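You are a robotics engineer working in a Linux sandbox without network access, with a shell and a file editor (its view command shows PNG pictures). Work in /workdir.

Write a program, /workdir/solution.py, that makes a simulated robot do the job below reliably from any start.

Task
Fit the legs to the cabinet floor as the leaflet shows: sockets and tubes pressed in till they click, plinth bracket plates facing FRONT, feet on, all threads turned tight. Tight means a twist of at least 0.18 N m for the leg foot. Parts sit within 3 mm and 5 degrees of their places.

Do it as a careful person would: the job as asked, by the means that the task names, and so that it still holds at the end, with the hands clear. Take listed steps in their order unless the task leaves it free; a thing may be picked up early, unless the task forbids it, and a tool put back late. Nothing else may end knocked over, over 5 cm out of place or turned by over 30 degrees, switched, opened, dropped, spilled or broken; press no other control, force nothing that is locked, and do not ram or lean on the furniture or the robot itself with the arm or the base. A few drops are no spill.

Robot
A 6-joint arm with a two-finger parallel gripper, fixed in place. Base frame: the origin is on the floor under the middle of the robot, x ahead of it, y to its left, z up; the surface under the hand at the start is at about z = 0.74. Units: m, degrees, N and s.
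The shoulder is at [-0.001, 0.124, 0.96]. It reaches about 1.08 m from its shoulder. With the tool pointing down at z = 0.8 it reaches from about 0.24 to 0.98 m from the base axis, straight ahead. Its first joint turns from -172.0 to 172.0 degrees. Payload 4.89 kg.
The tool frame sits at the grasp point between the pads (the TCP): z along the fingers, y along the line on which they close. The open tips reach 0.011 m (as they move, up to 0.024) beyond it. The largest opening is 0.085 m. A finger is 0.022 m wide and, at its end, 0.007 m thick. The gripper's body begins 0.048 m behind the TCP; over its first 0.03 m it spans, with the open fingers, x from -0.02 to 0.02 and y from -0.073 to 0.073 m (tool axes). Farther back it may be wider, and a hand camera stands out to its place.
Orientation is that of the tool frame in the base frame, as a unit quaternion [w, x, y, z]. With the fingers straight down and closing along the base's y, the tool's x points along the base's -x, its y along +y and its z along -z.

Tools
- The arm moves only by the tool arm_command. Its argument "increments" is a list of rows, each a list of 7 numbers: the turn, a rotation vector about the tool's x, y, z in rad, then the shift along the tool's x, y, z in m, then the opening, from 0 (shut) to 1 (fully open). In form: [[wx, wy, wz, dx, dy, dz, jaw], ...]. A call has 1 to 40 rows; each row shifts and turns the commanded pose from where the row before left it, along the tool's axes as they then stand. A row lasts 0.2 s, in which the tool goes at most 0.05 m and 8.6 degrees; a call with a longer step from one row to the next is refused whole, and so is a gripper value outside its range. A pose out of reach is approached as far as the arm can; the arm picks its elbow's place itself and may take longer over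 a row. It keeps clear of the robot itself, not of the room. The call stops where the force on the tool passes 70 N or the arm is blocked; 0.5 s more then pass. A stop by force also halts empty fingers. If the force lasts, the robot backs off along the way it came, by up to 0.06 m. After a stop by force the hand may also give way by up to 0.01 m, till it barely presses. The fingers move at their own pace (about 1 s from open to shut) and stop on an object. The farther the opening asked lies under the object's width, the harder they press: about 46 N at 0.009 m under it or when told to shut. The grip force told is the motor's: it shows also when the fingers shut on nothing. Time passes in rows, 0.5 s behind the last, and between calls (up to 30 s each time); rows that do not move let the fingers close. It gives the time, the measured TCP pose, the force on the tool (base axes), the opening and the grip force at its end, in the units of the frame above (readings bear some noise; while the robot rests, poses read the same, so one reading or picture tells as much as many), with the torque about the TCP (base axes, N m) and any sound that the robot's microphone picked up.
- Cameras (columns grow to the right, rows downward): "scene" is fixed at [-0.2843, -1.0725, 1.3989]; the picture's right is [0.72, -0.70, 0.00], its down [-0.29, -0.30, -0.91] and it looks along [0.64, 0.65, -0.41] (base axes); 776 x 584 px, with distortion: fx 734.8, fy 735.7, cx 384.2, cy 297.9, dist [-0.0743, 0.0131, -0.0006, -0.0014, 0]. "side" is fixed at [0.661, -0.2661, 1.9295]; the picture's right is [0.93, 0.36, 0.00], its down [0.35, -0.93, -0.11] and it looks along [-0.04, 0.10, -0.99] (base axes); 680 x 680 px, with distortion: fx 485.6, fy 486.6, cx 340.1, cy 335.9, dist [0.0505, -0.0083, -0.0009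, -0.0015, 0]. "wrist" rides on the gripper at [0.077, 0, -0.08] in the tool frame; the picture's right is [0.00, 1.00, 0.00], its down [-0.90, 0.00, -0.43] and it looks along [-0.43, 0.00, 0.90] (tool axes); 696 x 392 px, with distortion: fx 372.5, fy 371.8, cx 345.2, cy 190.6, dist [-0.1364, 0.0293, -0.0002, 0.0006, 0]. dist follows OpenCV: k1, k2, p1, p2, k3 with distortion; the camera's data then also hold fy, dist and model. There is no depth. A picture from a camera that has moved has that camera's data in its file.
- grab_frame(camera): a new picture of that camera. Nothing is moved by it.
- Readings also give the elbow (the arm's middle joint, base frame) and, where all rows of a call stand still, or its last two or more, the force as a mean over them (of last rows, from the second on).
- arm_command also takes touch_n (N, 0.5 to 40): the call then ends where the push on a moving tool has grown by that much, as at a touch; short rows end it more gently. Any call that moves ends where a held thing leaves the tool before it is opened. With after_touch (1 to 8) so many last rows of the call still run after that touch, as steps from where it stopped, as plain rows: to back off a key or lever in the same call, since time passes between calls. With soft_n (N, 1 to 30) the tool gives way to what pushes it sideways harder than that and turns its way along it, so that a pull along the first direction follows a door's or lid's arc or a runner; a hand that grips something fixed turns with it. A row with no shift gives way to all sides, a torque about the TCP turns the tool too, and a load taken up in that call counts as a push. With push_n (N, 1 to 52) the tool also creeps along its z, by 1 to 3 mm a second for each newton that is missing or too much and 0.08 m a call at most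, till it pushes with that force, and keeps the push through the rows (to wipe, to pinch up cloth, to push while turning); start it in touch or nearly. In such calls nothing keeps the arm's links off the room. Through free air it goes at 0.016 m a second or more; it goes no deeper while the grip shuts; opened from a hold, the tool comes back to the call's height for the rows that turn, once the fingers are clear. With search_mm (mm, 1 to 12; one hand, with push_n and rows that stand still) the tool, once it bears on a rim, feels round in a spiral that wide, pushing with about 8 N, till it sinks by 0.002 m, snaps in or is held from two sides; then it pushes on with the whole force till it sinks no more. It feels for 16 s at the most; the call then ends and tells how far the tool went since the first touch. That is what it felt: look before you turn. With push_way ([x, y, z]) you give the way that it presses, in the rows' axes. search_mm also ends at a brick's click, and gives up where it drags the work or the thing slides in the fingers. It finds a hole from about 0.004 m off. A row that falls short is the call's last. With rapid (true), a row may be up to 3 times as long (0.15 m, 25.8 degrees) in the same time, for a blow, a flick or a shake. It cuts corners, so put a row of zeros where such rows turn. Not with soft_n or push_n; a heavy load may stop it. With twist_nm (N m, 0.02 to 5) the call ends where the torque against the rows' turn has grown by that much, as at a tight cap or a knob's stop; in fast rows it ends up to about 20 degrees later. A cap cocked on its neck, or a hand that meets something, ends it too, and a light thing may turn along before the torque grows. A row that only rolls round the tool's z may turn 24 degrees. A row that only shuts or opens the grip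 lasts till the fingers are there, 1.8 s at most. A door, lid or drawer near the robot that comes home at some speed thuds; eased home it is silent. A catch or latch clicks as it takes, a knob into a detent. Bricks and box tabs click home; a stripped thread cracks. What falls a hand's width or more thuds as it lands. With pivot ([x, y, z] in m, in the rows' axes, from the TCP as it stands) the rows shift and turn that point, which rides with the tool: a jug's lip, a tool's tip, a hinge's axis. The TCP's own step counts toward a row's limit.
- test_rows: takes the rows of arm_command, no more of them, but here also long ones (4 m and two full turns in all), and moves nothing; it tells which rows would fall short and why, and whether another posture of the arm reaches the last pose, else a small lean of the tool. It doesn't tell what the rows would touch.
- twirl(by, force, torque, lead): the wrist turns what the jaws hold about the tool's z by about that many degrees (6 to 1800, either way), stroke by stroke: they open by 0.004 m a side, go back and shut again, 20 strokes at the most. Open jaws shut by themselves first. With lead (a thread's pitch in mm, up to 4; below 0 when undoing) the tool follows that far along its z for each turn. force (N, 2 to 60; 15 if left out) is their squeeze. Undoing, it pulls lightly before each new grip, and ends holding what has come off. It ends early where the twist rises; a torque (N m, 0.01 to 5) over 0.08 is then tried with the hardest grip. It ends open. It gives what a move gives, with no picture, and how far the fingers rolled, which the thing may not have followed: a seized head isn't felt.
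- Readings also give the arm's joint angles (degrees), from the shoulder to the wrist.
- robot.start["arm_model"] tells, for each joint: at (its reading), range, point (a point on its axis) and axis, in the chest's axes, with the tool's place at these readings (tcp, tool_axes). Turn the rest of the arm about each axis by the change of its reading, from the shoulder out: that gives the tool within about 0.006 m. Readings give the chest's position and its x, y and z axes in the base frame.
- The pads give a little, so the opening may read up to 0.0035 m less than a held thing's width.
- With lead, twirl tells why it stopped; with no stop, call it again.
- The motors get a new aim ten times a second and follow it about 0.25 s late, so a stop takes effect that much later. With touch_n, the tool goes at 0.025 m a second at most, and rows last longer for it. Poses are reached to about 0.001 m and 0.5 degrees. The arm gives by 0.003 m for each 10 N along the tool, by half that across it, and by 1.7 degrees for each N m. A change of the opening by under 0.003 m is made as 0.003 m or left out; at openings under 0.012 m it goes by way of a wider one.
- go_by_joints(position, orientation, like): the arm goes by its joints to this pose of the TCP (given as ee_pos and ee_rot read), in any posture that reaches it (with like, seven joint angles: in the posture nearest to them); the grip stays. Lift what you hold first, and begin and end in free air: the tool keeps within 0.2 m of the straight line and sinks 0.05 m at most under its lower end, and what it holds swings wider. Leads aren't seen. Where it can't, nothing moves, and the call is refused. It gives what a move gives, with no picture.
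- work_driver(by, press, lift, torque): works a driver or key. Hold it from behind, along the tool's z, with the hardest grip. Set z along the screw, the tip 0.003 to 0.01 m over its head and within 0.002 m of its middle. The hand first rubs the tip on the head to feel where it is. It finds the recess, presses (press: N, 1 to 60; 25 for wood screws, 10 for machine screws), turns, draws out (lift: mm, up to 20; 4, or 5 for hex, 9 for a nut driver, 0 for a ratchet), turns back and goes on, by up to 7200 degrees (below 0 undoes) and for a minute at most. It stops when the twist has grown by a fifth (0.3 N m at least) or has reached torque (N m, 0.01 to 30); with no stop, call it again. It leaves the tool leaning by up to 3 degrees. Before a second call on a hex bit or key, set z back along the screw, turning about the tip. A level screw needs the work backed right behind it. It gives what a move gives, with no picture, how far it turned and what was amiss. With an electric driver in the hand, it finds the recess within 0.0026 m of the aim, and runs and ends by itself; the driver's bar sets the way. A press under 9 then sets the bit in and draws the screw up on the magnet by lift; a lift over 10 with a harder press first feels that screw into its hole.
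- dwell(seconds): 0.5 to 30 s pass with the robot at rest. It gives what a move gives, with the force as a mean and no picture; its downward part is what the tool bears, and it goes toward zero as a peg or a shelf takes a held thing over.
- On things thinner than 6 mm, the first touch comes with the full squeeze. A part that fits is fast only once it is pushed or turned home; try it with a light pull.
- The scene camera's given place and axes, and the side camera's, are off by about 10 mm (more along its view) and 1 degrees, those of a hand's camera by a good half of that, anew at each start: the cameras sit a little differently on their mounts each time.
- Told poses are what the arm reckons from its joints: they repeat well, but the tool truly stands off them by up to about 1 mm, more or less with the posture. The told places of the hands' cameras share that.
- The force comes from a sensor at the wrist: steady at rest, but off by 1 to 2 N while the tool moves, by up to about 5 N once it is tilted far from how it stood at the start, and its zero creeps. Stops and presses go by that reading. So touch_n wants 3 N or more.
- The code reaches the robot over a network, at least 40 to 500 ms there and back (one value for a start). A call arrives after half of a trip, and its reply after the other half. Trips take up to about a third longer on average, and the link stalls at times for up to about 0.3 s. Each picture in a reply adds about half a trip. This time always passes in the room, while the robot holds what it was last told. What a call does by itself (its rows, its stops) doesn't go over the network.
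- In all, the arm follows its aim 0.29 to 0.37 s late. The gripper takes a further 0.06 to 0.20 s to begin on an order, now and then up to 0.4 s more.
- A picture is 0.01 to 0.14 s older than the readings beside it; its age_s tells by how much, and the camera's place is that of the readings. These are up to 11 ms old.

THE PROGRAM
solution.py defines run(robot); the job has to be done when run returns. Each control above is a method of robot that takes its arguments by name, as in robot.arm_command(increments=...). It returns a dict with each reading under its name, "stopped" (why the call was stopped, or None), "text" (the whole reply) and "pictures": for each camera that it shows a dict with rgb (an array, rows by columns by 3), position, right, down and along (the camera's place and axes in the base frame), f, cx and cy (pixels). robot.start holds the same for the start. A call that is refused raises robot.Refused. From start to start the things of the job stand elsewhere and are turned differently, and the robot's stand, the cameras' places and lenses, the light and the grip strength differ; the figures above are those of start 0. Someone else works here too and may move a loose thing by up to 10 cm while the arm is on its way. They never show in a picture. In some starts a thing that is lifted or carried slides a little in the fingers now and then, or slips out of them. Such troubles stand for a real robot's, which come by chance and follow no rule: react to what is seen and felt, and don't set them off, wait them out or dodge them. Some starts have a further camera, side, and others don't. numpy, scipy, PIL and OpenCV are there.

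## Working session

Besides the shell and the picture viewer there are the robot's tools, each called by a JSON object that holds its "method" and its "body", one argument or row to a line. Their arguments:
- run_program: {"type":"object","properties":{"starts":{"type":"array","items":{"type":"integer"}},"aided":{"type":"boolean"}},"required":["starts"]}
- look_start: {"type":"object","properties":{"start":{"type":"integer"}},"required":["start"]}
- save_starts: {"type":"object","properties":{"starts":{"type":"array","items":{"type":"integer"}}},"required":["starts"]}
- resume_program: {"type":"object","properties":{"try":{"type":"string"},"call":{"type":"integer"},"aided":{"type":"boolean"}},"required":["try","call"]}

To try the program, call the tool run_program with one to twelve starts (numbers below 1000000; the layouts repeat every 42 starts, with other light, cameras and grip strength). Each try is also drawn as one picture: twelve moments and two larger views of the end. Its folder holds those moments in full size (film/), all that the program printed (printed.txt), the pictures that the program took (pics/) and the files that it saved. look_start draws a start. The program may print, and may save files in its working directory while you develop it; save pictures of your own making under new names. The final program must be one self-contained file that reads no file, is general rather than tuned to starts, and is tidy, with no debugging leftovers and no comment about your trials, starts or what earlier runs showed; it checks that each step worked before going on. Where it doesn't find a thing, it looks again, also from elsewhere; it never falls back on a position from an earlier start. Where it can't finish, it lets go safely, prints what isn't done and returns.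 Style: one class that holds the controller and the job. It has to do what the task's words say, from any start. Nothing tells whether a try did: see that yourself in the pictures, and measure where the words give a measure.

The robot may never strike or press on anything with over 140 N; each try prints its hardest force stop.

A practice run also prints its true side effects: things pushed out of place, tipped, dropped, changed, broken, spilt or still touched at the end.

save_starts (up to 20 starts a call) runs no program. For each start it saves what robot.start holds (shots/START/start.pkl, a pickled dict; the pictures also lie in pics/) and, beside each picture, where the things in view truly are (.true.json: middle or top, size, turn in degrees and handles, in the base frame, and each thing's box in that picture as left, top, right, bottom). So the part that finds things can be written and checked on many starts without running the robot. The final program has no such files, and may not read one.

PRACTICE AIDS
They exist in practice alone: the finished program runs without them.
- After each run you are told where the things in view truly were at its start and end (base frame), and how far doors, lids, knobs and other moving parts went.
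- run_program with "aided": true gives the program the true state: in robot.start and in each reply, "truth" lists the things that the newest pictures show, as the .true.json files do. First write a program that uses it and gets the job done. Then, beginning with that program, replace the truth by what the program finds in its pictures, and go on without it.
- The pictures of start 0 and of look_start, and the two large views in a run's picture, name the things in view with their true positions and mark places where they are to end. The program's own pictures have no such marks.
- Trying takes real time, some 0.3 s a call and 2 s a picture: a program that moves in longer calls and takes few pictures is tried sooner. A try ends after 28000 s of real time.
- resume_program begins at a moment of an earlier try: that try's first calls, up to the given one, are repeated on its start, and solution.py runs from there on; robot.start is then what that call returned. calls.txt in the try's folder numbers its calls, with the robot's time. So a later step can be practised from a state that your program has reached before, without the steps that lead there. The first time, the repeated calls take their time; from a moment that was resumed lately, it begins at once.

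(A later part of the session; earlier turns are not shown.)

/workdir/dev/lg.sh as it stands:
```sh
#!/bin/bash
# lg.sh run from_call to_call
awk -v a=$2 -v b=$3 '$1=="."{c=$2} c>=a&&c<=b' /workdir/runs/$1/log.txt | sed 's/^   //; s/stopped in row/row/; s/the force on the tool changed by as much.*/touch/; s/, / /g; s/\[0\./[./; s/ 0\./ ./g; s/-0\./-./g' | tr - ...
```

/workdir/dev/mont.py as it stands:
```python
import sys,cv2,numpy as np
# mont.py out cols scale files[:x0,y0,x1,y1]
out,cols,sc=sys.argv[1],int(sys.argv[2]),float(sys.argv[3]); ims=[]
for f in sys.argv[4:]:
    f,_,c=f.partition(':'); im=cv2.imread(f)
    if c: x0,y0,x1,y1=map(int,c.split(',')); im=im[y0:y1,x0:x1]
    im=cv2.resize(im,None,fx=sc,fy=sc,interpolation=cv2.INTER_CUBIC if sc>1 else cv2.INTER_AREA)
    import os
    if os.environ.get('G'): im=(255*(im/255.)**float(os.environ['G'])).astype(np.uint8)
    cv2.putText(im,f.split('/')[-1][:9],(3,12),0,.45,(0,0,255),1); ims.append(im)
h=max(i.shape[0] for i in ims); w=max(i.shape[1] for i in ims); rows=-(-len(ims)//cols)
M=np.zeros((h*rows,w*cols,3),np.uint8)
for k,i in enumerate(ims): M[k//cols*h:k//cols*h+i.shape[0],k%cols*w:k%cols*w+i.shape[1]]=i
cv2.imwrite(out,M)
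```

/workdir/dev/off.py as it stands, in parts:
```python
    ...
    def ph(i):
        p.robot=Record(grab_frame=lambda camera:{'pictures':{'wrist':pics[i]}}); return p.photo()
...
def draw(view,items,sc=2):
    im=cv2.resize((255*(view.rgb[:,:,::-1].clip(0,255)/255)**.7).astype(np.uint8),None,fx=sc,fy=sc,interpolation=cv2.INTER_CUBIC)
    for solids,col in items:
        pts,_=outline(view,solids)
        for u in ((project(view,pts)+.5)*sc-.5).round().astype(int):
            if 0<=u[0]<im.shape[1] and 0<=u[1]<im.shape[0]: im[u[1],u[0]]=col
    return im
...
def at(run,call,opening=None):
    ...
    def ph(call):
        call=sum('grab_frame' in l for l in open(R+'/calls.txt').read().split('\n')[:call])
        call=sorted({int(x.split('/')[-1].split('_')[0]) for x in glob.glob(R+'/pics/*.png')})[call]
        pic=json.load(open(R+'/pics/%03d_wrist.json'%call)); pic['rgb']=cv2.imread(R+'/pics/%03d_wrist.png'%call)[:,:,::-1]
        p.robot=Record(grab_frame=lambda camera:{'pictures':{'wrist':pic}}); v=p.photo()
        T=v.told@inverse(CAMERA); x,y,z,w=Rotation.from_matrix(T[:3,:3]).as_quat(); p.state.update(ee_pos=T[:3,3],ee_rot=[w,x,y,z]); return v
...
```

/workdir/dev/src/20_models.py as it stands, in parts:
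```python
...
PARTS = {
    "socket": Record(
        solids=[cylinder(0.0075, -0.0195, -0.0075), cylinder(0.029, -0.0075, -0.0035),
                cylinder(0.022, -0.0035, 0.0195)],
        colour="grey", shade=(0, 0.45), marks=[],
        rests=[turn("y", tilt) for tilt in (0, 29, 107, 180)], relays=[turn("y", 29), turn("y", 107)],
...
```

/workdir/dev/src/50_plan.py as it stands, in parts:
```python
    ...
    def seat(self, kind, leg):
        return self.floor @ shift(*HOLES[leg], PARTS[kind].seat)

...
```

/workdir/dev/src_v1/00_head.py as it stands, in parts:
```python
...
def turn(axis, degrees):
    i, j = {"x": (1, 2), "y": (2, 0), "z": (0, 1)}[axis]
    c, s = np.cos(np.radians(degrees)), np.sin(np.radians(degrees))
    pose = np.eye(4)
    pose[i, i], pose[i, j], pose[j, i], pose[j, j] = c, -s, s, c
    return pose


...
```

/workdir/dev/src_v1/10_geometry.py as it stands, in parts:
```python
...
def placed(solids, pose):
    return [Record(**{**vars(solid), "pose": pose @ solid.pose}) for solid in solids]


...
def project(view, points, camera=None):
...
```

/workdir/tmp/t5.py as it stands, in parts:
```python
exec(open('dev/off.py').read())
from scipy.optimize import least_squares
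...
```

```bash
cd /workdir && for r in 0 3; do grep -n -B9 -A3 TROUBLE runs/013_start$r/log.txt | sed 's/stopped in row/row/; s/the force on the tool changed by as much.*/touch/; s/, / /g; s/\[0\./[./; s/ 0\./ ./g; s/-0\./-./g; s/^[0-9]*[-:] *//' | tr -d "'" | cut -c1-150; done
```

```text
===== rear right socket call 57
plan socket 1s lean 0 cost .0 tilt 0/0 free 9.0 w44 o62
. 58 t150 13  [.6496 .1652 .8707] F [-.1 .3 .3] M [-.01 -.03 .01] o .0528 .1   
. 59 t152 1  [.6496 .1651 .8707] F [0.1 .1 .3] M [0.0 .0 .02] o .062 .0   
confirm True [.4 .0 .1] 1 shows .96 ERR [-.2 .1 .6] tilt 0/0
. 61 t156 19 {touch_n: 6} [.6499 .1651 .7942] F [-.3 .1 .8] M [0.0 -.05 .02] o .062 .1   
. 62 t159 1  [.6499 .165 .7944] F [-.1 .1 .7] M [0.03 -.02 .03] o .0439 44.5   
. 63 t161 6  [.6498 .1652 .825] F [-.1 .3 -.5] M [-.03 -.01 .01] o .0439 44.6   
. 64 t166 28  [.7542 -.3345 .8957] F [-.5 .3 .2] M [-.05 -.07 .01] o .0016 1.2 thud row 24: the held thing left the tool; the commanded pose is 
TROUBLE the socket slipped out of the grip [press_in bring insert hover travel follow <genexpr> command]
. 65 t167 1  [.7541 -.3345 .8958] F [0.1 .5 .4] M [-.07 .0 .01] o .0127 .1   
. 66 t170 8  [.7544 -.3347 .9453] F [-.2 -.1 -.4] M [0.02 -.02 -.01] o .0127 .0   
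. 67 t172 9  [.7551 -.335 .8506] F [0.0 .0 .4] M [-.01 -.01 .02] o .0127 .0   
-
. 128 t321 11  [.5836 -.0638 .8506] F [-.1 .3 .6] M [-.04 .0 .02] o .0536 .1   
floor [-1.3 .6] .06 1.0 ERR [-.7 -.3 -.0] tilt 0/0 yaw .1
inspect socket 2 .98 [.5 -.2 6.1] lean .4 yaw -3.4 shows .98 ERR [-.4 -.7 -.4] tilt 0/1 
. 130 t323 1  [.5836 -.0638 .8507] F [-.3 .1 1.1] M [-.01 -.03 .02] o .0628 .1   
. 131 t326 15 {touch_n: 6} [.5832 -.0658 .7903] F [-.4 .3 .9] M [-.04 -.05 .03] o .0628 .1   
. 132 t329 1  [.5837 -.0646 .7913] F [-1.0 3.1 3.0] M [0.21 .01 -.01] o .0428 45.0   
. 133 t330 4 {push_n: 16} [.5838 -.0645 .7904] F [-2.0 3.0 14.8] M [0.12 .0 .01] o .0428 44.7   
. 134 t332 4 {push_n: 25} [.5839 -.0645 .789] F [-3.8 4.1 24.4] M [0.12 .04 .03] o .0428 44.3   
. 135 t333 4 {push_n: 34} [.584 -.0643 .7852] F [-.4 -.4 1.5] M [0.03 -.09 .02] o .0428 44.3 snap row 3: the force on the tool passed its limit at 70 
TROUBLE the hand ran into something [press_in bear_down command]
. 136 t335 1  [.584 -.0643 .7852] F [-.4 .1 .6] M [-.02 -.05 .04] o .0536 .0   
. 137 t337 7  [.5835 -.0644 .8348] F [-.4 .2 -.1] M [-.01 -.05 .0] o .0536 .0   
. 138 t338 4  [.5831 -.065 .85] F [-.1 .4 .4] M [-.04 .0 .01] o .0536 .1   
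. 102 t252 6  [.3886 .4381 .85] F [-.1 -2.0 .5] M [0.26 .01 -.04] o .0532 .0   
floor [-1.1 .5] -.07 1.0 ERR [.1 -.9 .0] tilt 0/0 yaw -.1
inspect socket 2 .98 [.8 -.2 6.0] lean .4 yaw -4.7 shows .97 ERR [0.9 -.3 -.5] tilt 0/1 
. 104 t254 1  [.3886 .4381 .85] F [-.1 -1.8 .2] M [0.24 -.01 -.04] o .0624 .1   
. 105 t258 15 {touch_n: 6} [.389 .4372 .7916] F [0.2 -.8 .6] M [0.1 .05 -.02] o .0624 .1   
. 106 t260 1  [.3883 .4379 .792] F [-.9 2.0 .1] M [0.22 .06 -.02] o .044 47.2   
. 107 t261 4 {push_n: 16} [.3883 .438 .7905] F [-2.5 -2.6 15.9] M [0.06 .24 -.02] o .044 48.0   
. 108 t263 4 {push_n: 25} [.3882 .4381 .7895] F [-4.6 -1.8 23.7] M [0.17 .3 -.02] o .044 48.2   
. 109 t264 4 {push_n: 34} [.3882 .4378 .7855] F [1.1 .6 .5] M [0.04 .11 -.02] o .044 48.1 snap row 3: the force on the tool passed its limit at 70 N (
TROUBLE the hand ran into something [press_in bear_down command]
. 110 t266 1  [.3882 .4378 .7854] F [0.7 -.6 .7] M [0.09 .11 -.01] o .0548 .2   
. 111 t268 8  [.3882 .4378 .835] F [0.1 -.8 .3] M [0.11 .01 -.04] o .0548 .0   
. 112 t270 4  [.3882 .4379 .8497] F [0.7 -1.0 .2] M [0.13 .13 -.03] o .0548 .1   
-
plan bracket 0s lean 0 cost .4 tilt 0/0 free 9.0 w44 o62
. 314 t751 1  [.5772 .2458 .8991] F [0.0 -.3 .4] M [0.04 .04 -.04] o .0624 .1   
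. 315 t756 22  [.8396 .3016 .8404] F [0.5 -.8 .9] M [0.12 .08 -.04] o .0624 .0   
confirm True [-.2 .4 .1] 0 shows .99 ERR [1.1 .2 .1] tilt 0/0 yaw -.5
. 317 t762 19 {touch_n: 6} [.8399 .3014 .7666] F [0.6 -.4 .8] M [0.07 .12 -.01] o .0624 .0   
. 318 t764 1  [.8398 .3014 .7666] F [0.4 -.4 .6] M [0.07 .08 -.01] o .0 39.2   
. 319 t765 3  [.8398 .3014 .7666] F [0.4 -.7 .6] M [0.11 .07 .0] o .0 38.7   
. 320 t767 1  [.8398 .3014 .7666] F [0.6 -.6 .7] M [0.08 .1 .0] o .062 .1   
. 321 t769 6  [.838 .3023 .8412] F [0.4 -1.2 .2] M [0.17 .07 -.03] o .062 .1   
TROUBLE the fingers missed the part [fit_bracket bring take pinch]
. 322 t777 35  [.3469 .4329 .9243] F [0.8 -.4 1.1] M [0.11 .15 -.01] o .062 .1   
. 323 t779 1  [.3469 .4329 .9243] F [0.8 -.5 1.2] M [0.12 .15 .0] o .0848 .1   
. 325 t783 15  [.3852 .3946 .9253] F [-.2 -1.2 1.2] M [0.16 -.01 -.02] o .0848 .0   
```

```bash
cd /workdir && sed -n 20,50p runs/013_start1/cmd.txt | tr '\n' ';' ; echo; grep -A14 'tightening the front left' runs/013_start1/log.txt | sed 's/stopped in row/row/; s/the force on the tool changed by as much.*/touch/; s/, / /g; s/\[0\./[./; s/ 0\./ ./g; s/-0\./-./g; s/^ *//' | tr -d "'" | cut -c1-150; grep -h 'twist_nm.: 0.25' runs/013_start[013]/log.txt | sed 's/.*F/F/' | cut -c1-100;  grep -h 'inspect bracket' runs/013_start[013]/log.txt | cut -c1-130
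```

```text
37 6 [1.0, 0.7, 0.5];38 18 [0.6, 0.7, 0.4];40 10 [0.0, 0.0, 0.0];41 2 [0.0, 0.0, 0.0];42 1 [0.0, 0.0, 0.4];43 7 [-0.8, -0.2, 1.9];44 6 [-0.4, -0.2, 1.9];46 1 [-0.4, -0.2, 1.8];47 15 [-0.1, 0.0, 2.1];48 1 [-0.1, 0.0, 2.5];49 4 [0.0, 0.0, 0.0];50 4 [0.0, 0.0, 0.0];51 4 [0.0, 0.0, 0.0];52 4 [0.0, 0.0, 0.0];53 4 [0.0, 0.0, 0.0];54 4 [0.0, 0.0, 0.0];55 4 [0.0, 0.0, 0.0];56 4 [0.0, 0.0, 0.0];57 1 [-0.1, 0.0, 0.0];58 11 [-1.1, 0.1, -1.8];59 15 [-1.1, 0.4, 0.2];60 1 [-1.1, 0.4, 0.3];62 19 [-1.5, 1.0, 0.9];63 1 [-1.5, 1.0, 1.0];64 6 [-0.9, 1.1, 0.7];65 29 [-2.3, 0.0, -2.0];67 3 [-2.0, 0.9, -2.0];68 10 [0.0, 0.0, 0.0];69 1 [-0.2, -0.3, 0.1];70 8 [0.2, -0.2, 1.9];71 11 [-0.4, -0.1, 2.2];
===== tightening the front left foot call 566
. 567 t1751 21  [.5828 .0327 .9211] F [0.0 .0 1.6] M [0.01 -.01 .02] o .0365 .1   
. 568 t1754 5 {touch_n: 4} [.583 .0325 .9074] F [0.4 -.4 2.6] M [0.06 .1 .01] o .0365 .5  row 5: touch
. 569 t1756 4 {push_n: 16} [.5833 .0324 .9073] F [-1.8 .0 16.0] M [0.08 .23 .02] o .0367 1.9   
. 570 t1757 4 {push_n: 32} [.5834 .0325 .9072] F [-4.4 1.1 32.4] M [0.16 .4 .01] o .0355 12.3   
. 571 t1759 4 {push_n: 48} [.5833 .0323 .9071] F [-4.6 1.8 48.5] M [0.25 .5 .01] o .0355 11.6   
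. 572 t1761 4 {push_n: 48} [.583 .0327 .9071] F [-2.7 .4 48.2] M [0.2 .47 .01] o .0355 11.8   
. 573 t1765 40 {push_n: 48 twist_nm: .25} [.5837 .0325 .9075] F [-2.3 -.4 6.4] M [0.09 .15 .01] o .0335 1.8  row 8: the torque grew by the amount aske
. 574 t1767 4  [.5832 .033 .9362] F [0.0 .4 1.3] M [-.04 -.01 .0] o .0365 .1   
tight [(th b .794 -90.0 0) (foot .86 26.0 0) (tube .811 -21.0 0) (sock .765 -95.0 0)]
===== tightening the front right foot call 574
. 575 t1771 15  [.5855 -.2376 .9226] F [0.0 -.3 1.7] M [0.04 -.01 .03] o .0365 .0   
. 576 t1773 6 {touch_n: 4} [.5838 -.2377 .9075] F [0.3 -.3 2.7] M [0.05 .04 .0] o .0365 .3  row 6: touch
. 577 t1775 4 {push_n: 16} [.5842 -.2381 .9073] F [-.6 .4 14.7] M [0.16 .21 .01] o .0365 1.4   
. 578 t1778 4 {push_n: 32} [.5846 -.2375 .907] F [-4.1 3.4 30.5] M [0.29 .31 -.04] o .0352 5.2   
F [-1.8, 2.6, 6.2] M [0.06, 0.14, -0.03] o 0.0335 1.8  stopped in row 3: the torque grew by the amou
F [-1.7, 2.1, 5.5] M [-0.13, 0.16, -0.07] o 0.0331 0.6  stopped in row 7: the torque grew by the amo
F [-2.4, 1.6, 6.5] M [-0.11, 0.16, -0.06] o 0.0341 0.0  stopped in row 4: the torque grew by the amo
F [-1.3, 2.4, 6.3] M [-0.08, 0.16, -0.06] o 0.0341 0.3  stopped in row 4: the torque grew by the amo
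F [-2.8, 0.1, 7.6] M [0.02, 0.13, 0.0] o 0.0335 1.6  stopped in row 9: the torque grew by the amount
F [-2.6, 1.5, 7.8] M [-0.03, 0.18, -0.01] o 0.0335 2.5  stopped in row 5: the torque grew by the amo
F [-2.3, -0.4, 6.4] M [0.09, 0.15, 0.01] o 0.0335 1.8  stopped in row 8: the torque grew by the amou
F [-2.2, 1.6, 8.6] M [0.18, 0.13, -0.01] o 0.0365 0.1  stopped in row 8: the torque grew by the amou
F [-0.3, -0.6, 6.3] M [0.01, 0.23, 0.02] o 0.0332 0.4  stopped in row 5: the torque grew by the amou
F [-0.5, -1.4, 7.5] M [0.06, 0.12, -0.05] o 0.0332 0.6  stopped in row 9: the torque grew by the amo
F [0.8, -1.3, 7.1] M [-0.08, 0.14, -0.07] o 0.0332 0.1  stopped in row 9: the torque grew by the amo
F [1.3, -0.2, 8.3] M [-0.05, 0.29, 0.02] o 0.0332 0.4  stopped in row 3: the torque grew by the amou
inspect bracket 2 0.97 [-0.6, -0.2, 0.4] lean 0.7 yaw 0.4 shows 0.81 ERR [0.4, -0.3, 0.4] tilt 1/0 yaw 0.4 
inspect bracket 2 0.98 [-0.0, -0.0, -0.4] lean 0.8 yaw 2.3 shows 0.82 ERR [-0.1, -0.3, -0.3] tilt 1/0 yaw 0.3 
inspect bracket 3 0.97 [-0.0, -0.9, 0.1] lean 0.9 yaw 0.8 shows 0.80 ERR [0.8, 0.2, 0.2] tilt 1/0 yaw -0.2 
inspect bracket 2 0.96 [0.9, -0.2, 0.1] lean 0.9 yaw 5.4 shows 0.80 ERR [0.7, -0.6, 0.1] tilt 1/0 yaw 0.4 
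inspect bracket 2 0.98 [0.6, -0.3, -0.1] lean 0.8 yaw 0.2 shows 0.80 ERR [0.4, -0.2, -0.1] tilt 1/0 yaw 0.1 
inspect bracket 3 0.96 [-0.1, -0.3, -0.2] lean 0.9 yaw 3.6 shows 0.82 ERR [0.5, -0.5, -0.1] tilt 1/0 yaw -0.4 
inspect bracket 3 0.97 [0.7, -0.0, -0.4] lean 1.0 yaw -0.4 shows 0.81 ERR [0.3, 0.2, -0.3] tilt 1/0 yaw 0.5 
inspect bracket 2 0.97 [-0.0, -0.8, -0.3] lean 0.8 yaw -7.5 shows 0.75 ERR [-0.6, -1.3, -0.3] tilt 1/0 yaw -0.2 
inspect bracket 2 0.95 [0.8, 0.3, -0.3] lean 0.8 yaw 2.3 shows 0.80 ERR [0.2, -1.1, -0.3] tilt 1/0 yaw -0.4 
inspect bracket 3 0.95 [0.6, 0.0, -0.4] lean 0.8 yaw -0.0 shows 0.80 ERR [-0.2, -0.9, -0.3] tilt 1/0 yaw -0.7 
inspect bracket 3 0.94 [0.7, 0.0, -0.1] lean 1.0 yaw 2.0 shows 0.80 ERR [-1.1, -1.0, -0.0] tilt 1/0 yaw -0.7 
inspect bracket 2 0.95 [0.2, -0.4, -0.4] lean 0.8 yaw -0.7 shows 0.80 ERR [-0.4, -1.7, -0.3] tilt 1/0 yaw -0.5 
inspect bracket 3 0.95 [0.1, 0.1, -0.5] lean 0.9 yaw -1.0 shows 0.81 ERR [-0.6, -1.2, -0.4] tilt 1/0 yaw 0.2 
inspect bracket 2 0.36 None 
inspect bracket 2 0.97 [-0.1, -0.6, -0.1] lean 0.9 yaw 0.2 shows 0.80 ERR [1.5, -0.2, 0.0] tilt 1/0 yaw 0.2 
inspect bracket 2 0.97 [-0.6, -0.8, -0.3] lean 1.0 yaw -2.0 shows 0.78 ERR [1.2, -0.6, -0.2] tilt 1/0 yaw -0.0 
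inspect bracket 2 0.94 [0.3, -0.2, -0.5] lean 0.9 yaw 2.2 shows 0.80 ERR [0.7, 0.1, -0.4] tilt 1/0 yaw 0.1 
inspect bracket 3 0.92 [0.5, -0.8, -0.3] lean 0.7 yaw -3.6 shows 0.75 ERR [0.6, 0.3, -0.2] tilt 1/0 yaw 0.4 
inspect bracket 3 0.96 [0.6, -0.0, -0.3] lean 0.9 yaw 2.2 shows 0.80 ERR [0.6, -0.5, -0.2] tilt 1/0 yaw 0.1 
inspect bracket 2 0.97 [-0.0, 0.2, 0.3] lean 0.1 yaw -37.9 shows 0.85 ERR [0.8, -0.9, 0.3] tilt 0/0 yaw 0.1 
inspect bracket 2 0.97 [0.4, -0.9, -0.1] lean 1.0 yaw 0.5 shows 0.80 ERR [1.5, -0.6, -0.0] tilt 1/0 yaw 0.4 
inspect bracket 3 0.97 [0.5, 0.0, 0.1] lean 0.9 yaw 8.2 shows 0.80 ERR [0.3, -0.4, 0.1] tilt 1/0 yaw 0.2 
inspect bracket 3 0.96 [0.7, -0.4, -0.4] lean 0.9 yaw 0.1 shows 0.81 ERR [1.2, 0.0, -0.4] tilt 1/0 yaw 0.1 
```

```bash
cd /workdir && grep -h 'inspect foot\|^tight' runs/013_start1/log.txt | sed "s/'//g; s/shows.*tilt//" | cut -c1-190 | tail -14
```

```text
inspect foot 2 0.96 [-0.3, 0.1, 16.0] lean 0.4 yaw -2.9  0/0 [(th b, 0.794, -88.0, 0), (foot, 0.875, 16.0, 0), (tube, 0.811, -19.0, 0), (sock, 0.766, -93.0, 0)]
inspect foot 2 0.99 [-0.5, 0.1, 11.4] lean 0.5 yaw -4.4  0/0 [(th b, 0.794, -89.0, 0), (foot, 0.871, 56.0, 0), (tube, 0.811, -20.0, 0), (sock, 0.765, -93.0, 0)]
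inspect foot 2 0.98 [-0.8, 0.1, 7.6] lean 0.6 yaw 4.8  1/0 [(th b, 0.794, -89.0, 0), (foot, 0.866, 96.0, 0), (tube, 0.811, -20.0, 0), (sock, 0.765, -94.0, 0)]
inspect foot 2 0.98 [-0.8, 0.1, 3.2] lean 0.7 yaw 6.0  1/0 [(th b, 0.794, -90.0, 0), (foot, 0.862, 136.0, 0), (tube, 0.811, -21.0, 0), (sock, 0.765, -94.0, 0)]
inspect foot 2 0.98 [-0.9, 0.2, 2.1] lean 0.7 yaw 6.1  1/0 [(th b, 0.794, -90.0, 0), (foot, 0.861, 36.0, 0), (tube, 0.811, -21.0, 0), (sock, 0.765, -94.0, 0)]
inspect foot 3 0.92 [1.7, -1.1, 16.1] lean 1.2 yaw -0.9  1/1 [(th b, 0.795, -88.0, 1), (sock, 0.766, -88.0, 1), (foot, 0.876, -130.0, 1), (tube, 0.811, -114.0, 1)]
inspect foot 3 0.96 [0.5, -0.3, 11.6] lean 0.7 yaw -0.6  1/0 [(th b, 0.794, -89.0, 0), (sock, 0.766, -89.0, 0), (foot, 0.871, -90.0, 0), (tube, 0.811, -115.0, 0)]
inspect foot 3 0.96 [-0.6, 0.4, 7.6] lean 0.6 yaw -0.3  1/0 [(th b, 0.794, -90.0, 0), (sock, 0.766, -90.0, 0), (foot, 0.866, -50.0, 0), (tube, 0.811, -116.0, 0)]
inspect foot 3 0.98 [-0.5, 0.3, 3.1] lean 0.5 yaw 0.2  1/0 [(th b, 0.794, -90.0, 0), (sock, 0.765, -90.0, 0), (foot, 0.862, -10.0, 0), (tube, 0.811, -117.0, 0)]
inspect foot 3 0.97 [-1.0, 0.7, 1.8] lean 0.6 yaw -7.3  1/0 [(th b, 0.794, -90.0, 0), (sock, 0.766, -90.0, 0), (foot, 0.861, -109.0, 0), (tube, 0.811, -117.0, 0)]
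tight [(tube, 0.811, -98.0, 0), (foot, 0.86, -173.0, 0), (sock, 0.765, -97.0, 0)]
tight [(tube, 0.811, 144.0, 0), (sock, 0.765, -87.0, 0), (foot, 0.86, 88.0, 0)]
tight [(th b, 0.794, -90.0, 0), (foot, 0.86, 26.0, 0), (tube, 0.811, -21.0, 0), (sock, 0.765, -95.0, 0)]
tight [(th b, 0.794, -91.0, 0), (sock, 0.765, -91.0, 0), (foot, 0.86, -119.0, 0), (tube, 0.811, -117.0, 0)]
```

```bash
cd /workdir && for r in 0 3; do grep -h 'inspect foot\|^tight' runs/013_start$r/log.txt | python3 -c "
import sys,re
d={}
n=0
for l in sys.stdin:
    f=re.search(r\"'foot', [\d.]+, (-?[\d.]+)\",l); t=re.search(r\"'tube', [\d.]+, (-?[\d.]+)\",l)
    if l.startswith('tight'): leg=n; n+=1
    else: leg=int(l.split()[2])
    if f and t: d.setdefault(leg,[]).append((float(f.group(1)),float(t.group(1))))
for leg,v in d.items():
    r=[a-b for a,b in v]; tot=0; o=[]
    for a,b in zip(r,r[1:]): tot+=(a-b+10)%360-10; o.append(int(tot))
    print(leg,o,[int(b) for a,b in v])
"; done; grep '=====.*foot' runs/013_start[013]/log.txt | cut -c6- | grep 'rear right foot'
```

```text
0 [38, 358, 676, 996, 1067, 1068] [-93, -93, -93, -94, -94, -88, -89]
1 [320, 640, 692, 1012, 1064, 1072] [-93, -93, -93, -94, -94, -90, -90]
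2 [320, 640, 958, 1066, 1070] [-119, -119, -119, -120, -115, -116]
3 [319, 637, 666, 985, 1064, 1068] [-105, -106, -107, -107, -108, -103, -103]
0 [318, 637, 957, 1064, 1069] [-37, -38, -39, -39, -34, -35]
1 [319, 638, 722, 1042, 1056, 1068] [-30, -31, -32, -32, -32, -32, -33]
2 [319, 638, 957, 1059, 1069] [-60, -61, -62, -63, -60, -61]
3 [319, 639, 957, 1065, 1067] [-54, -55, -55, -56, -50, -50]
013_start0/log.txt:===== rear right foot call 438
013_start0/log.txt:===== tightening the rear right foot call 628
013_start1/log.txt:===== rear right foot call 387
013_start1/log.txt:===== tightening the rear right foot call 558
013_start3/log.txt:===== rear right foot call 464
013_start3/log.txt:===== tightening the rear right foot call 641
```

```bash
cd /workdir && grep -n 'inspect bracket\|inspect foot 2' runs/013_start3/log.txt | sed "s/'//g; s/shows.*tilt//" | cut -c1-110 | head -9; a=$(grep -n 'inspect bracket 2' runs/013_start3/log.txt | sed -n 4p | cut -d: -f1); sed -n "$a,+42p" runs/013_start3/log.txt | sed 's/stopped in row/row/; s/the force on the tool changed by as much.*/touch/; s/, / /g; s/\[0\./[./; s/ 0\./ ./g; s/-0\./-./g; s/^ *//; s/M \[[^]]*\]//' | tr -d "'" | cut -c1-110
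```

```text
338:inspect bracket 2 0.36 None 
365:inspect bracket 2 0.97 [-0.1, -0.6, -0.1] lean 0.9 yaw 0.2  1/0 yaw 0.2 
376:inspect bracket 2 0.97 [-0.6, -0.8, -0.3] lean 1.0 yaw -2.0  1/0 yaw -0.0 
387:inspect bracket 2 0.94 [0.3, -0.2, -0.5] lean 0.9 yaw 2.2  1/0 yaw 0.1 
405:inspect bracket 3 0.92 [0.5, -0.8, -0.3] lean 0.7 yaw -3.6  1/0 yaw 0.4 
416:inspect bracket 3 0.96 [0.6, -0.0, -0.3] lean 0.9 yaw 2.2  1/0 yaw 0.1 
566:inspect foot 2 0.96 [-0.2, -0.0, 15.6] lean 0.4 yaw 2.5  0/0 [(th b, 0.794, -82.0, 0), (tube, 0.811, -60.0
577:inspect foot 2 0.96 [-0.6, 0.0, 11.6] lean 0.7 yaw 2.8  1/0 [(th b, 0.794, -83.0, 0), (tube, 0.811, -61.0,
588:inspect foot 2 0.97 [-0.7, 0.1, 7.3] lean 0.7 yaw 1.6  1/0 [(th b, 0.794, -84.0, 0), (tube, 0.811, -62.0, 
inspect bracket 2 .94 [.3 -.2 -.5] lean .9 yaw 2.2 shows .80 ERR [0.7 .1 -.4] tilt 1/0 yaw .1 
===== front right bracket call 383
plan bracket 0s lean 0 cost .4 tilt 0/0 free 9.0 w44 o62
. 384 t956 1  [.385 .3939 .9241] F [-.6 -.7 .7]  o .0624 .0   
. 385 t964 35  [.8704 .3719 .8414] F [-.1 -.8 1.4]  o .0624 .0   
confirm True [-.5 .3 .1] 0 shows .99 ERR [1.5 .5 .1] tilt 0/0 yaw -.5
. 387 t970 19 {touch_n: 6} [.8693 .371 .7657] F [-.1 -.4 .9]  o .0624 .1   
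. 388 t972 1  [.8693 .371 .7658] F [0.0 -.4 1.0]  o .044 47.4   
. 389 t974 6  [.8694 .3708 .7954] F [-.5 .0 .5]  o .044 47.1   
. 390 t981 30  [.5785 .2471 .9208] F [-.2 -.5 .1]  o .044 47.0   
held bracket [-.4 -.7 -.6] .7 [.74] like .95 ERR [1.3 .0 .4] tilt 0/0 yaw .1
floor [-1.0 .6] -.01 1.0 ERR [.1 -.8 .0] tilt 0/0 yaw -.1
. 392 t988 26 {touch_n: 5} [.5781 .2465 .8197] F [0.4 -.5 .0]  o .044 46.9   
. 393 t989 1  [.5781 .2464 .8198] F [0.4 -.7 .6]  o .0556 .1   
. 394 t991 7  [.5785 .2464 .8696] F [0.0 -1.7 -.2]  o .0556 .0   
. 395 t995 13  [.5366 .2437 .9248] F [0.6 -1.4 1.0]  o .0556 .0   
. 396 t996 1  [.5366 .2437 .9248] F [0.8 -1.1 1.1]  o .0852 .1   
. 398 t1001 16  [.576 .2032 .9251] F [0.2 -1.8 1.4]  o .0852 .1   
inspect bracket 3 .92 [.5 -.8 -.3] lean .7 yaw -3.6 shows .75 ERR [0.6 .3 -.2] tilt 1/0 yaw .4 
. 400 t1010 24  [.6172 .1949 .8504] F [0.0 -3.3 -.2]  o .0852 .1   
. 401 t1011 1  [.6172 .1949 .8504] F [0.0 -3.2 .0]  o .0732 .0   
. 402 t1016 19 {touch_n: 6} [.5788 .2391 .8014] F [0.4 -3.5 -.3]  o .0732 .1   
. 403 t1018 1  [.5785 .2389 .8018] F [0.9 -3.9 -.2]  o .0548 47.1   
. 404 t1022 16  [.5787 .239 .8017] F [0.8 -3.3 -.3]  o .0548 47.1   
. 405 t1024 1  [.5788 .239 .8017] F [0.5 -3.2 -.4]  o .0656 .2   
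. 406 t1026 8  [.6067 .2126 .8333] F [0.2 -2.5 -1.1]  o .0656 .1   
. 407 t1032 26  [.5367 .2425 .9251] F [-.1 -.5 .8]  o .0656 .0   
. 408 t1034 1  [.5366 .2425 .9251] F [0.3 -1.1 .9]  o .0852 .0   
. 410 t1038 16  [.5769 .2035 .9241] F [0.3 -1.0 1.0]  o .0852 .1   
inspect bracket 3 .96 [.6 -.0 -.3] lean .9 yaw 2.2 shows .80 ERR [0.6 -.5 -.2] tilt 1/0 yaw .1 
===== rear left foot call 411
plan foot 1s lean 0 cost .0 tilt 0/0 free 9.0 w54 o72
. 412 t1042 1  [.5769 .2035 .9241] F [0.1 -1.1 .8]  o .0724 .1   
. 413 t1047 22  [.7058 -.085 .8665] F [0.0 -.9 1.1]  o .0724 .1   
confirm True [.7 .4 .3] 1 shows .93 ERR [0.3 -.2 .3] tilt 0/0
. 415 t1052 19 {touch_n: 6} [.706 -.0834 .7905] F [0.6 -.5 .8]  o .0724 .2   
. 416 t1055 1  [.706 -.0834 .7909] F [0.8 -.4 1.2]  o .0536 47.2   
. 417 t1057 6  [.706 -.0834 .8205] F [0.7 -.5 .6]  o .0536 48.0   
. 418 t1063 28  [.5092 .5583 .9453] F [0.5 -1.0 .4]  o .0536 48.0   
held foot [-.6 -.6 -.1] .7 [.96] like .96 ERR [0.6 -.5 1.2] tilt 1/0
floor [-1.4 .8] -.00 .91 ERR [-.2 -1.0 .0] tilt 0/0 yaw -.1
. 420 t1065 3  [.5083 .5577 .9472] F [0.6 -.8 .4]  o .0536 47.6   
. 421 t1069 13 {touch_n: 5} [.508 .5579 .9021] F [0.0 -.6 1.5]  o .0536 47.7  row 13: touch
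```

```bash
cd /workdir && ls runs/013_start3/d0[345]*.jpg | sed 's/.*\///' | tr '\n' ' '; dev/lg.sh 013_start3 516 532 140 | sed 's/M \[[^]]*\]//'; cd runs/013_start3; python3 ../../dev/mont.py ../../tmp/m.png 3 0.66 d0383* d0386* d0391* d0399* d0411* d0419*
```

```text
d0300_inspect.jpg d0316_confirm.jpg d0326_inspect.jpg d0328_stock.jpg d0330_stock.jpg d0332_stock.jpg d0334_stock.jpg d0336_stock.jpg d0338_stock.jpg d0340_stock.jpg d0342_stock.jpg d0345_confirm.jpg d0350_held.jpg d0359_inspect.jpg d0371_inspect.jpg d0383_inspect.jpg d0386_confirm.jpg d0391_held.jpg d0399_inspect.jpg d0411_inspect.jpg d0414_confirm.jpg d0419_held.jpg d0425_inspect.jpg d0435_inspect.jpg d0445_inspect.jpg d0455_inspect.jpg d0464_inspect.jpg d0467_confirm.jpg d0472_held.jpg d0478_inspect.jpg d0488_inspect.jpg d0498_inspect.jpg d0507_inspect.jpg d0517_inspect.jpg d0526_inspect.jpg d0529_confirm.jpg d0534_held.jpg d0540_inspect.jpg d0550_inspect.jpg d0560_inspect.jpg d0570_inspect.jpg d0579_inspect.jpg d0582_confirm.jpg d0587_held.jpg d0593_inspect.jpg . 516 t1384 25  [.6997 .3672 .9585] F [0.4 -.4 1.1]  o .0628 .1   
floor [-.8 .6] .06 1.0 ERR [.3 -.7 .0] tilt 0/0 yaw .0
inspect foot 1 .96 [-.8 .3 1.8] lean .8 yaw .4 shows .96 ERR [-.4 -.8 1.3] tilt 1/0 [(sock .766 -54.0 0) (tube .811 -32.0 0) (foot .861 76.0
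. 518 t1386 1  [.6997 .3671 .9585] F [0.5 -.3 1.0]  o .0708 .1   
. 519 t1392 27  [.6995 .367 .9182] F [0.0 -.5 1.7]  o .0708 .0   
. 520 t1394 8 {touch_n: 6} [.6993 .366 .8886] F [0.7 -.3 1.1]  o .0708 .0   
. 521 t1397 1  [.6991 .3666 .8892] F [0.5 .5 1.2]  o .0524 46.2   
. 522 t1398 40 {twist_nm: .08 push_n: 10} [.6991 .3667 .889] F [0.5 .2 1.8]  o .0524 47.7  row 3: the torque grew by the am
. 523 t1400 1  [.6991 .3667 .889] F [0.6 .0 1.2]  o .0636 .0   
. 524 t1402 5  [.6991 .3664 .919] F [0.4 -.2 1.1]  o .0636 .0   
. 525 t1407 25  [.6994 .3667 .9597] F [0.3 -.5 .6]  o .0636 .1   
floor [-.8 .6] .06 1.0 ERR [.3 -.6 .0] tilt 0/0 yaw .0
inspect foot 1 .97 [-1.2 .3 2.1] lean 1.0 yaw -.3 shows .95 ERR [-.6 -1.1 1.6] tilt 1/0 [(sock .766 -53.0 0) (tube .811 -32.0 0) (foot .861 
===== front left foot call 526
plan foot 1s lean 0 cost .0 tilt 0/0 free 9.0 w54 o72
. 527 t1412 11  [.7258 .1931 .8705] F [0.7 .2 1.0]  o .0636 .1   
. 528 t1413 1  [.7256 .1934 .8694] F [0.5 -.7 1.2]  o .0724 .0   
confirm True [.1 .3 .1] 1 shows .93 ERR [0.3 -.1 .2] tilt 0/0
. 530 t1418 19 {touch_n: 6} [.7257 .1933 .7958] F [0.3 -.6 1.7]  o .0724 .0   
. 531 t1420 1  [.7258 .1933 .7963] F [0.3 -.8 4.1]  o .0536 48.1   
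. 532 t1422 6  [.725 .1933 .8257] F [0.7 .3 .5]  o .0536 48.0   
```

View /workdir/tmp/m.png

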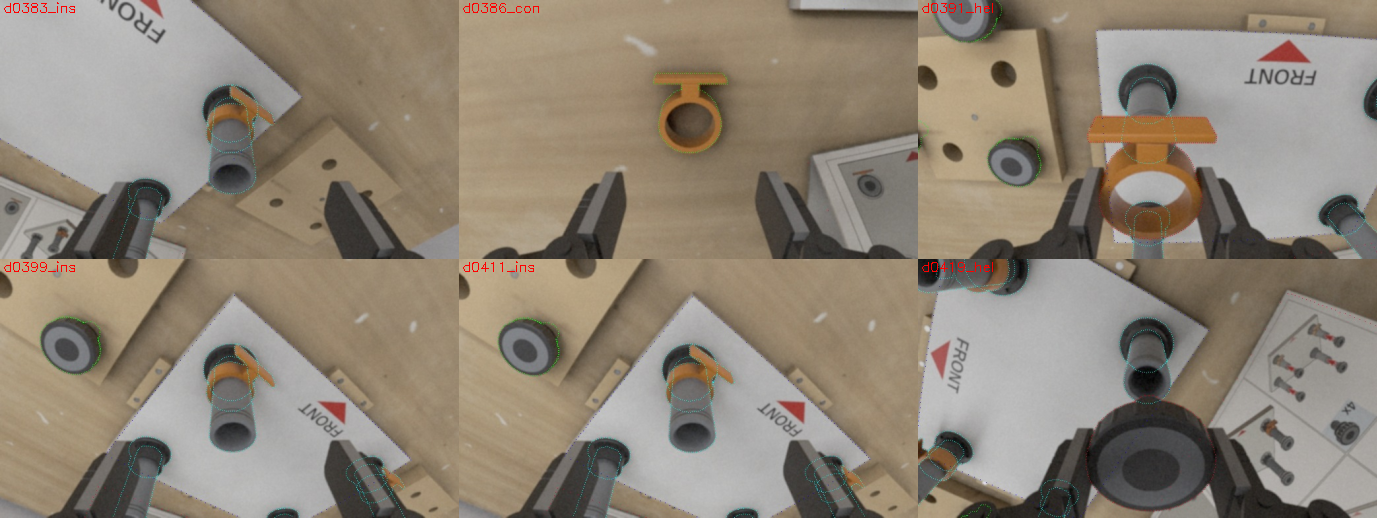

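```bash
cd /workdir && cat > tmp/c1.py <<'E'
exec(open('dev/off.py').read())
ims=[]
for c in (383,391,399,411,419,425,435,464,467,472,478,526,529,534):
    p=at('013_start3',c); v=p.ph(c); u=project(v,p.seat('bracket',2)[:3,3]).astype(int)
    if -20<u[0]<716 and -20<u[1]<412:
        im=draw(v,[(placed(PARTS['bracket'].solids,p.seat('bracket',2)),(0,255,0))]); im=cv2.copyMakeBorder(im,200,200,200,200,0)[2*u[1]+80:2*u[1]+320,2*u[0]+80:2*u[0]+320].copy()
        cv2.putText(im,str(c),(5,20),0,.6,(0,0,255)); ims.append(im)
while len(ims)%5: ims.append(ims[0]*0)
cv2.imwrite('tmp/m.png',np.vstack([np.hstack(ims[i:i+5]) for i in range(0,len(ims),5)]))
E
python3 tmp/c1.py
```

```text
(no output)
```

View /workdir/tmp/m.png

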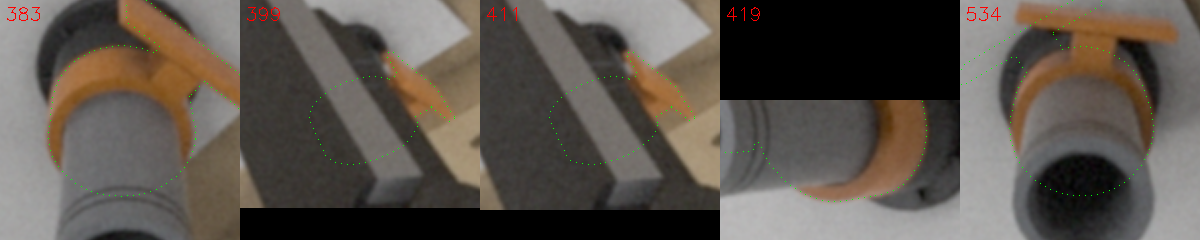

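```bash
cd /workdir && dev/lg.sh 013_start3 411 535 140 | grep -v '^floor\|^inspect' | awk '{ if ($1!="." || ($4!="1")) print }' | sed 's/M \[[^]]*\]//' | grep -v '\[.50[0-9]* .55[0-9]* \|\[.69[0-9]* .36[0-9]* \|\[.70[0-9]* .36[0-9]* ' | cut -c1-110; cat > tmp/c1.py <<'E'
exec(open('dev/off.py').read())
p=at('013_start3',419); v=p.ph(419)
im=draw(v,[(placed(PARTS['bracket'].solids,p.seat('bracket',2)),(0,255,0)),(placed(PARTS['bracket'].solids,p.seat('bracket',2)@turn('z',-37)),(0,0,255))],3)
cv2.imwrite('tmp/m.png',im[:250,:700])
E
python3 tmp/c1.py
```

```text
. 413 t1047 22  [.7058 -.085 .8665] F [0.0 -.9 1.1]  o .0724 .1   
confirm True [.7 .4 .3] 1 shows .93 ERR [0.3 -.2 .3] tilt 0/0
. 415 t1052 19 {touch_n: 6} [.706 -.0834 .7905] F [0.6 -.5 .8]  o .0724 .2   
. 417 t1057 6  [.706 -.0834 .8205] F [0.7 -.5 .6]  o .0536 48.0   
held foot [-.6 -.6 -.1] .7 [.96] like .96 ERR [0.6 -.5 1.2] tilt 1/0
===== rear right foot call 464
plan foot 1s lean 0 cost .0 tilt 0/0 free 8.8 w54 o72
. 465 t1220 19  [.8206 .0742 .865] F [0.3 -.6 .3]  o .0628 .0   
confirm True [.2 .3 .1] 5 shows .92 ERR [0.9 -1.5 .1] tilt 0/3
. 468 t1226 19 {touch_n: 6} [.818 .0731 .7909] F [-.2 -.6 .7]  o .072 .1   
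. 470 t1230 6  [.8178 .0731 .8208] F [0.4 -.6 -.4]  o .0536 47.6   
held foot [.0 -.3 .5] .5 [0.96] like .93 ERR [0.8 -.2 .5] tilt 0/0
===== front left foot call 526
plan foot 1s lean 0 cost .0 tilt 0/0 free 9.0 w54 o72
. 527 t1412 11  [.7258 .1931 .8705] F [0.7 .2 1.0]  o .0636 .1   
confirm True [.1 .3 .1] 1 shows .93 ERR [0.3 -.1 .2] tilt 0/0
. 530 t1418 19 {touch_n: 6} [.7257 .1933 .7958] F [0.3 -.6 1.7]  o .0724 .0   
. 532 t1422 6  [.725 .1933 .8257] F [0.7 .3 .5]  o .0536 48.0   
. 533 t1428 24  [.3887 .4374 .9471] F [0.4 -.6 .8]  o .0536 47.7   
held foot [.4 -.6 1.4] .3 [0.96] like .91 ERR [0.3 -.4 .5] tilt 0/1
. 535 t1430 3  [.3888 .4372 .9492] F [1.0 -.6 .8]  o .0536 47.7   
```

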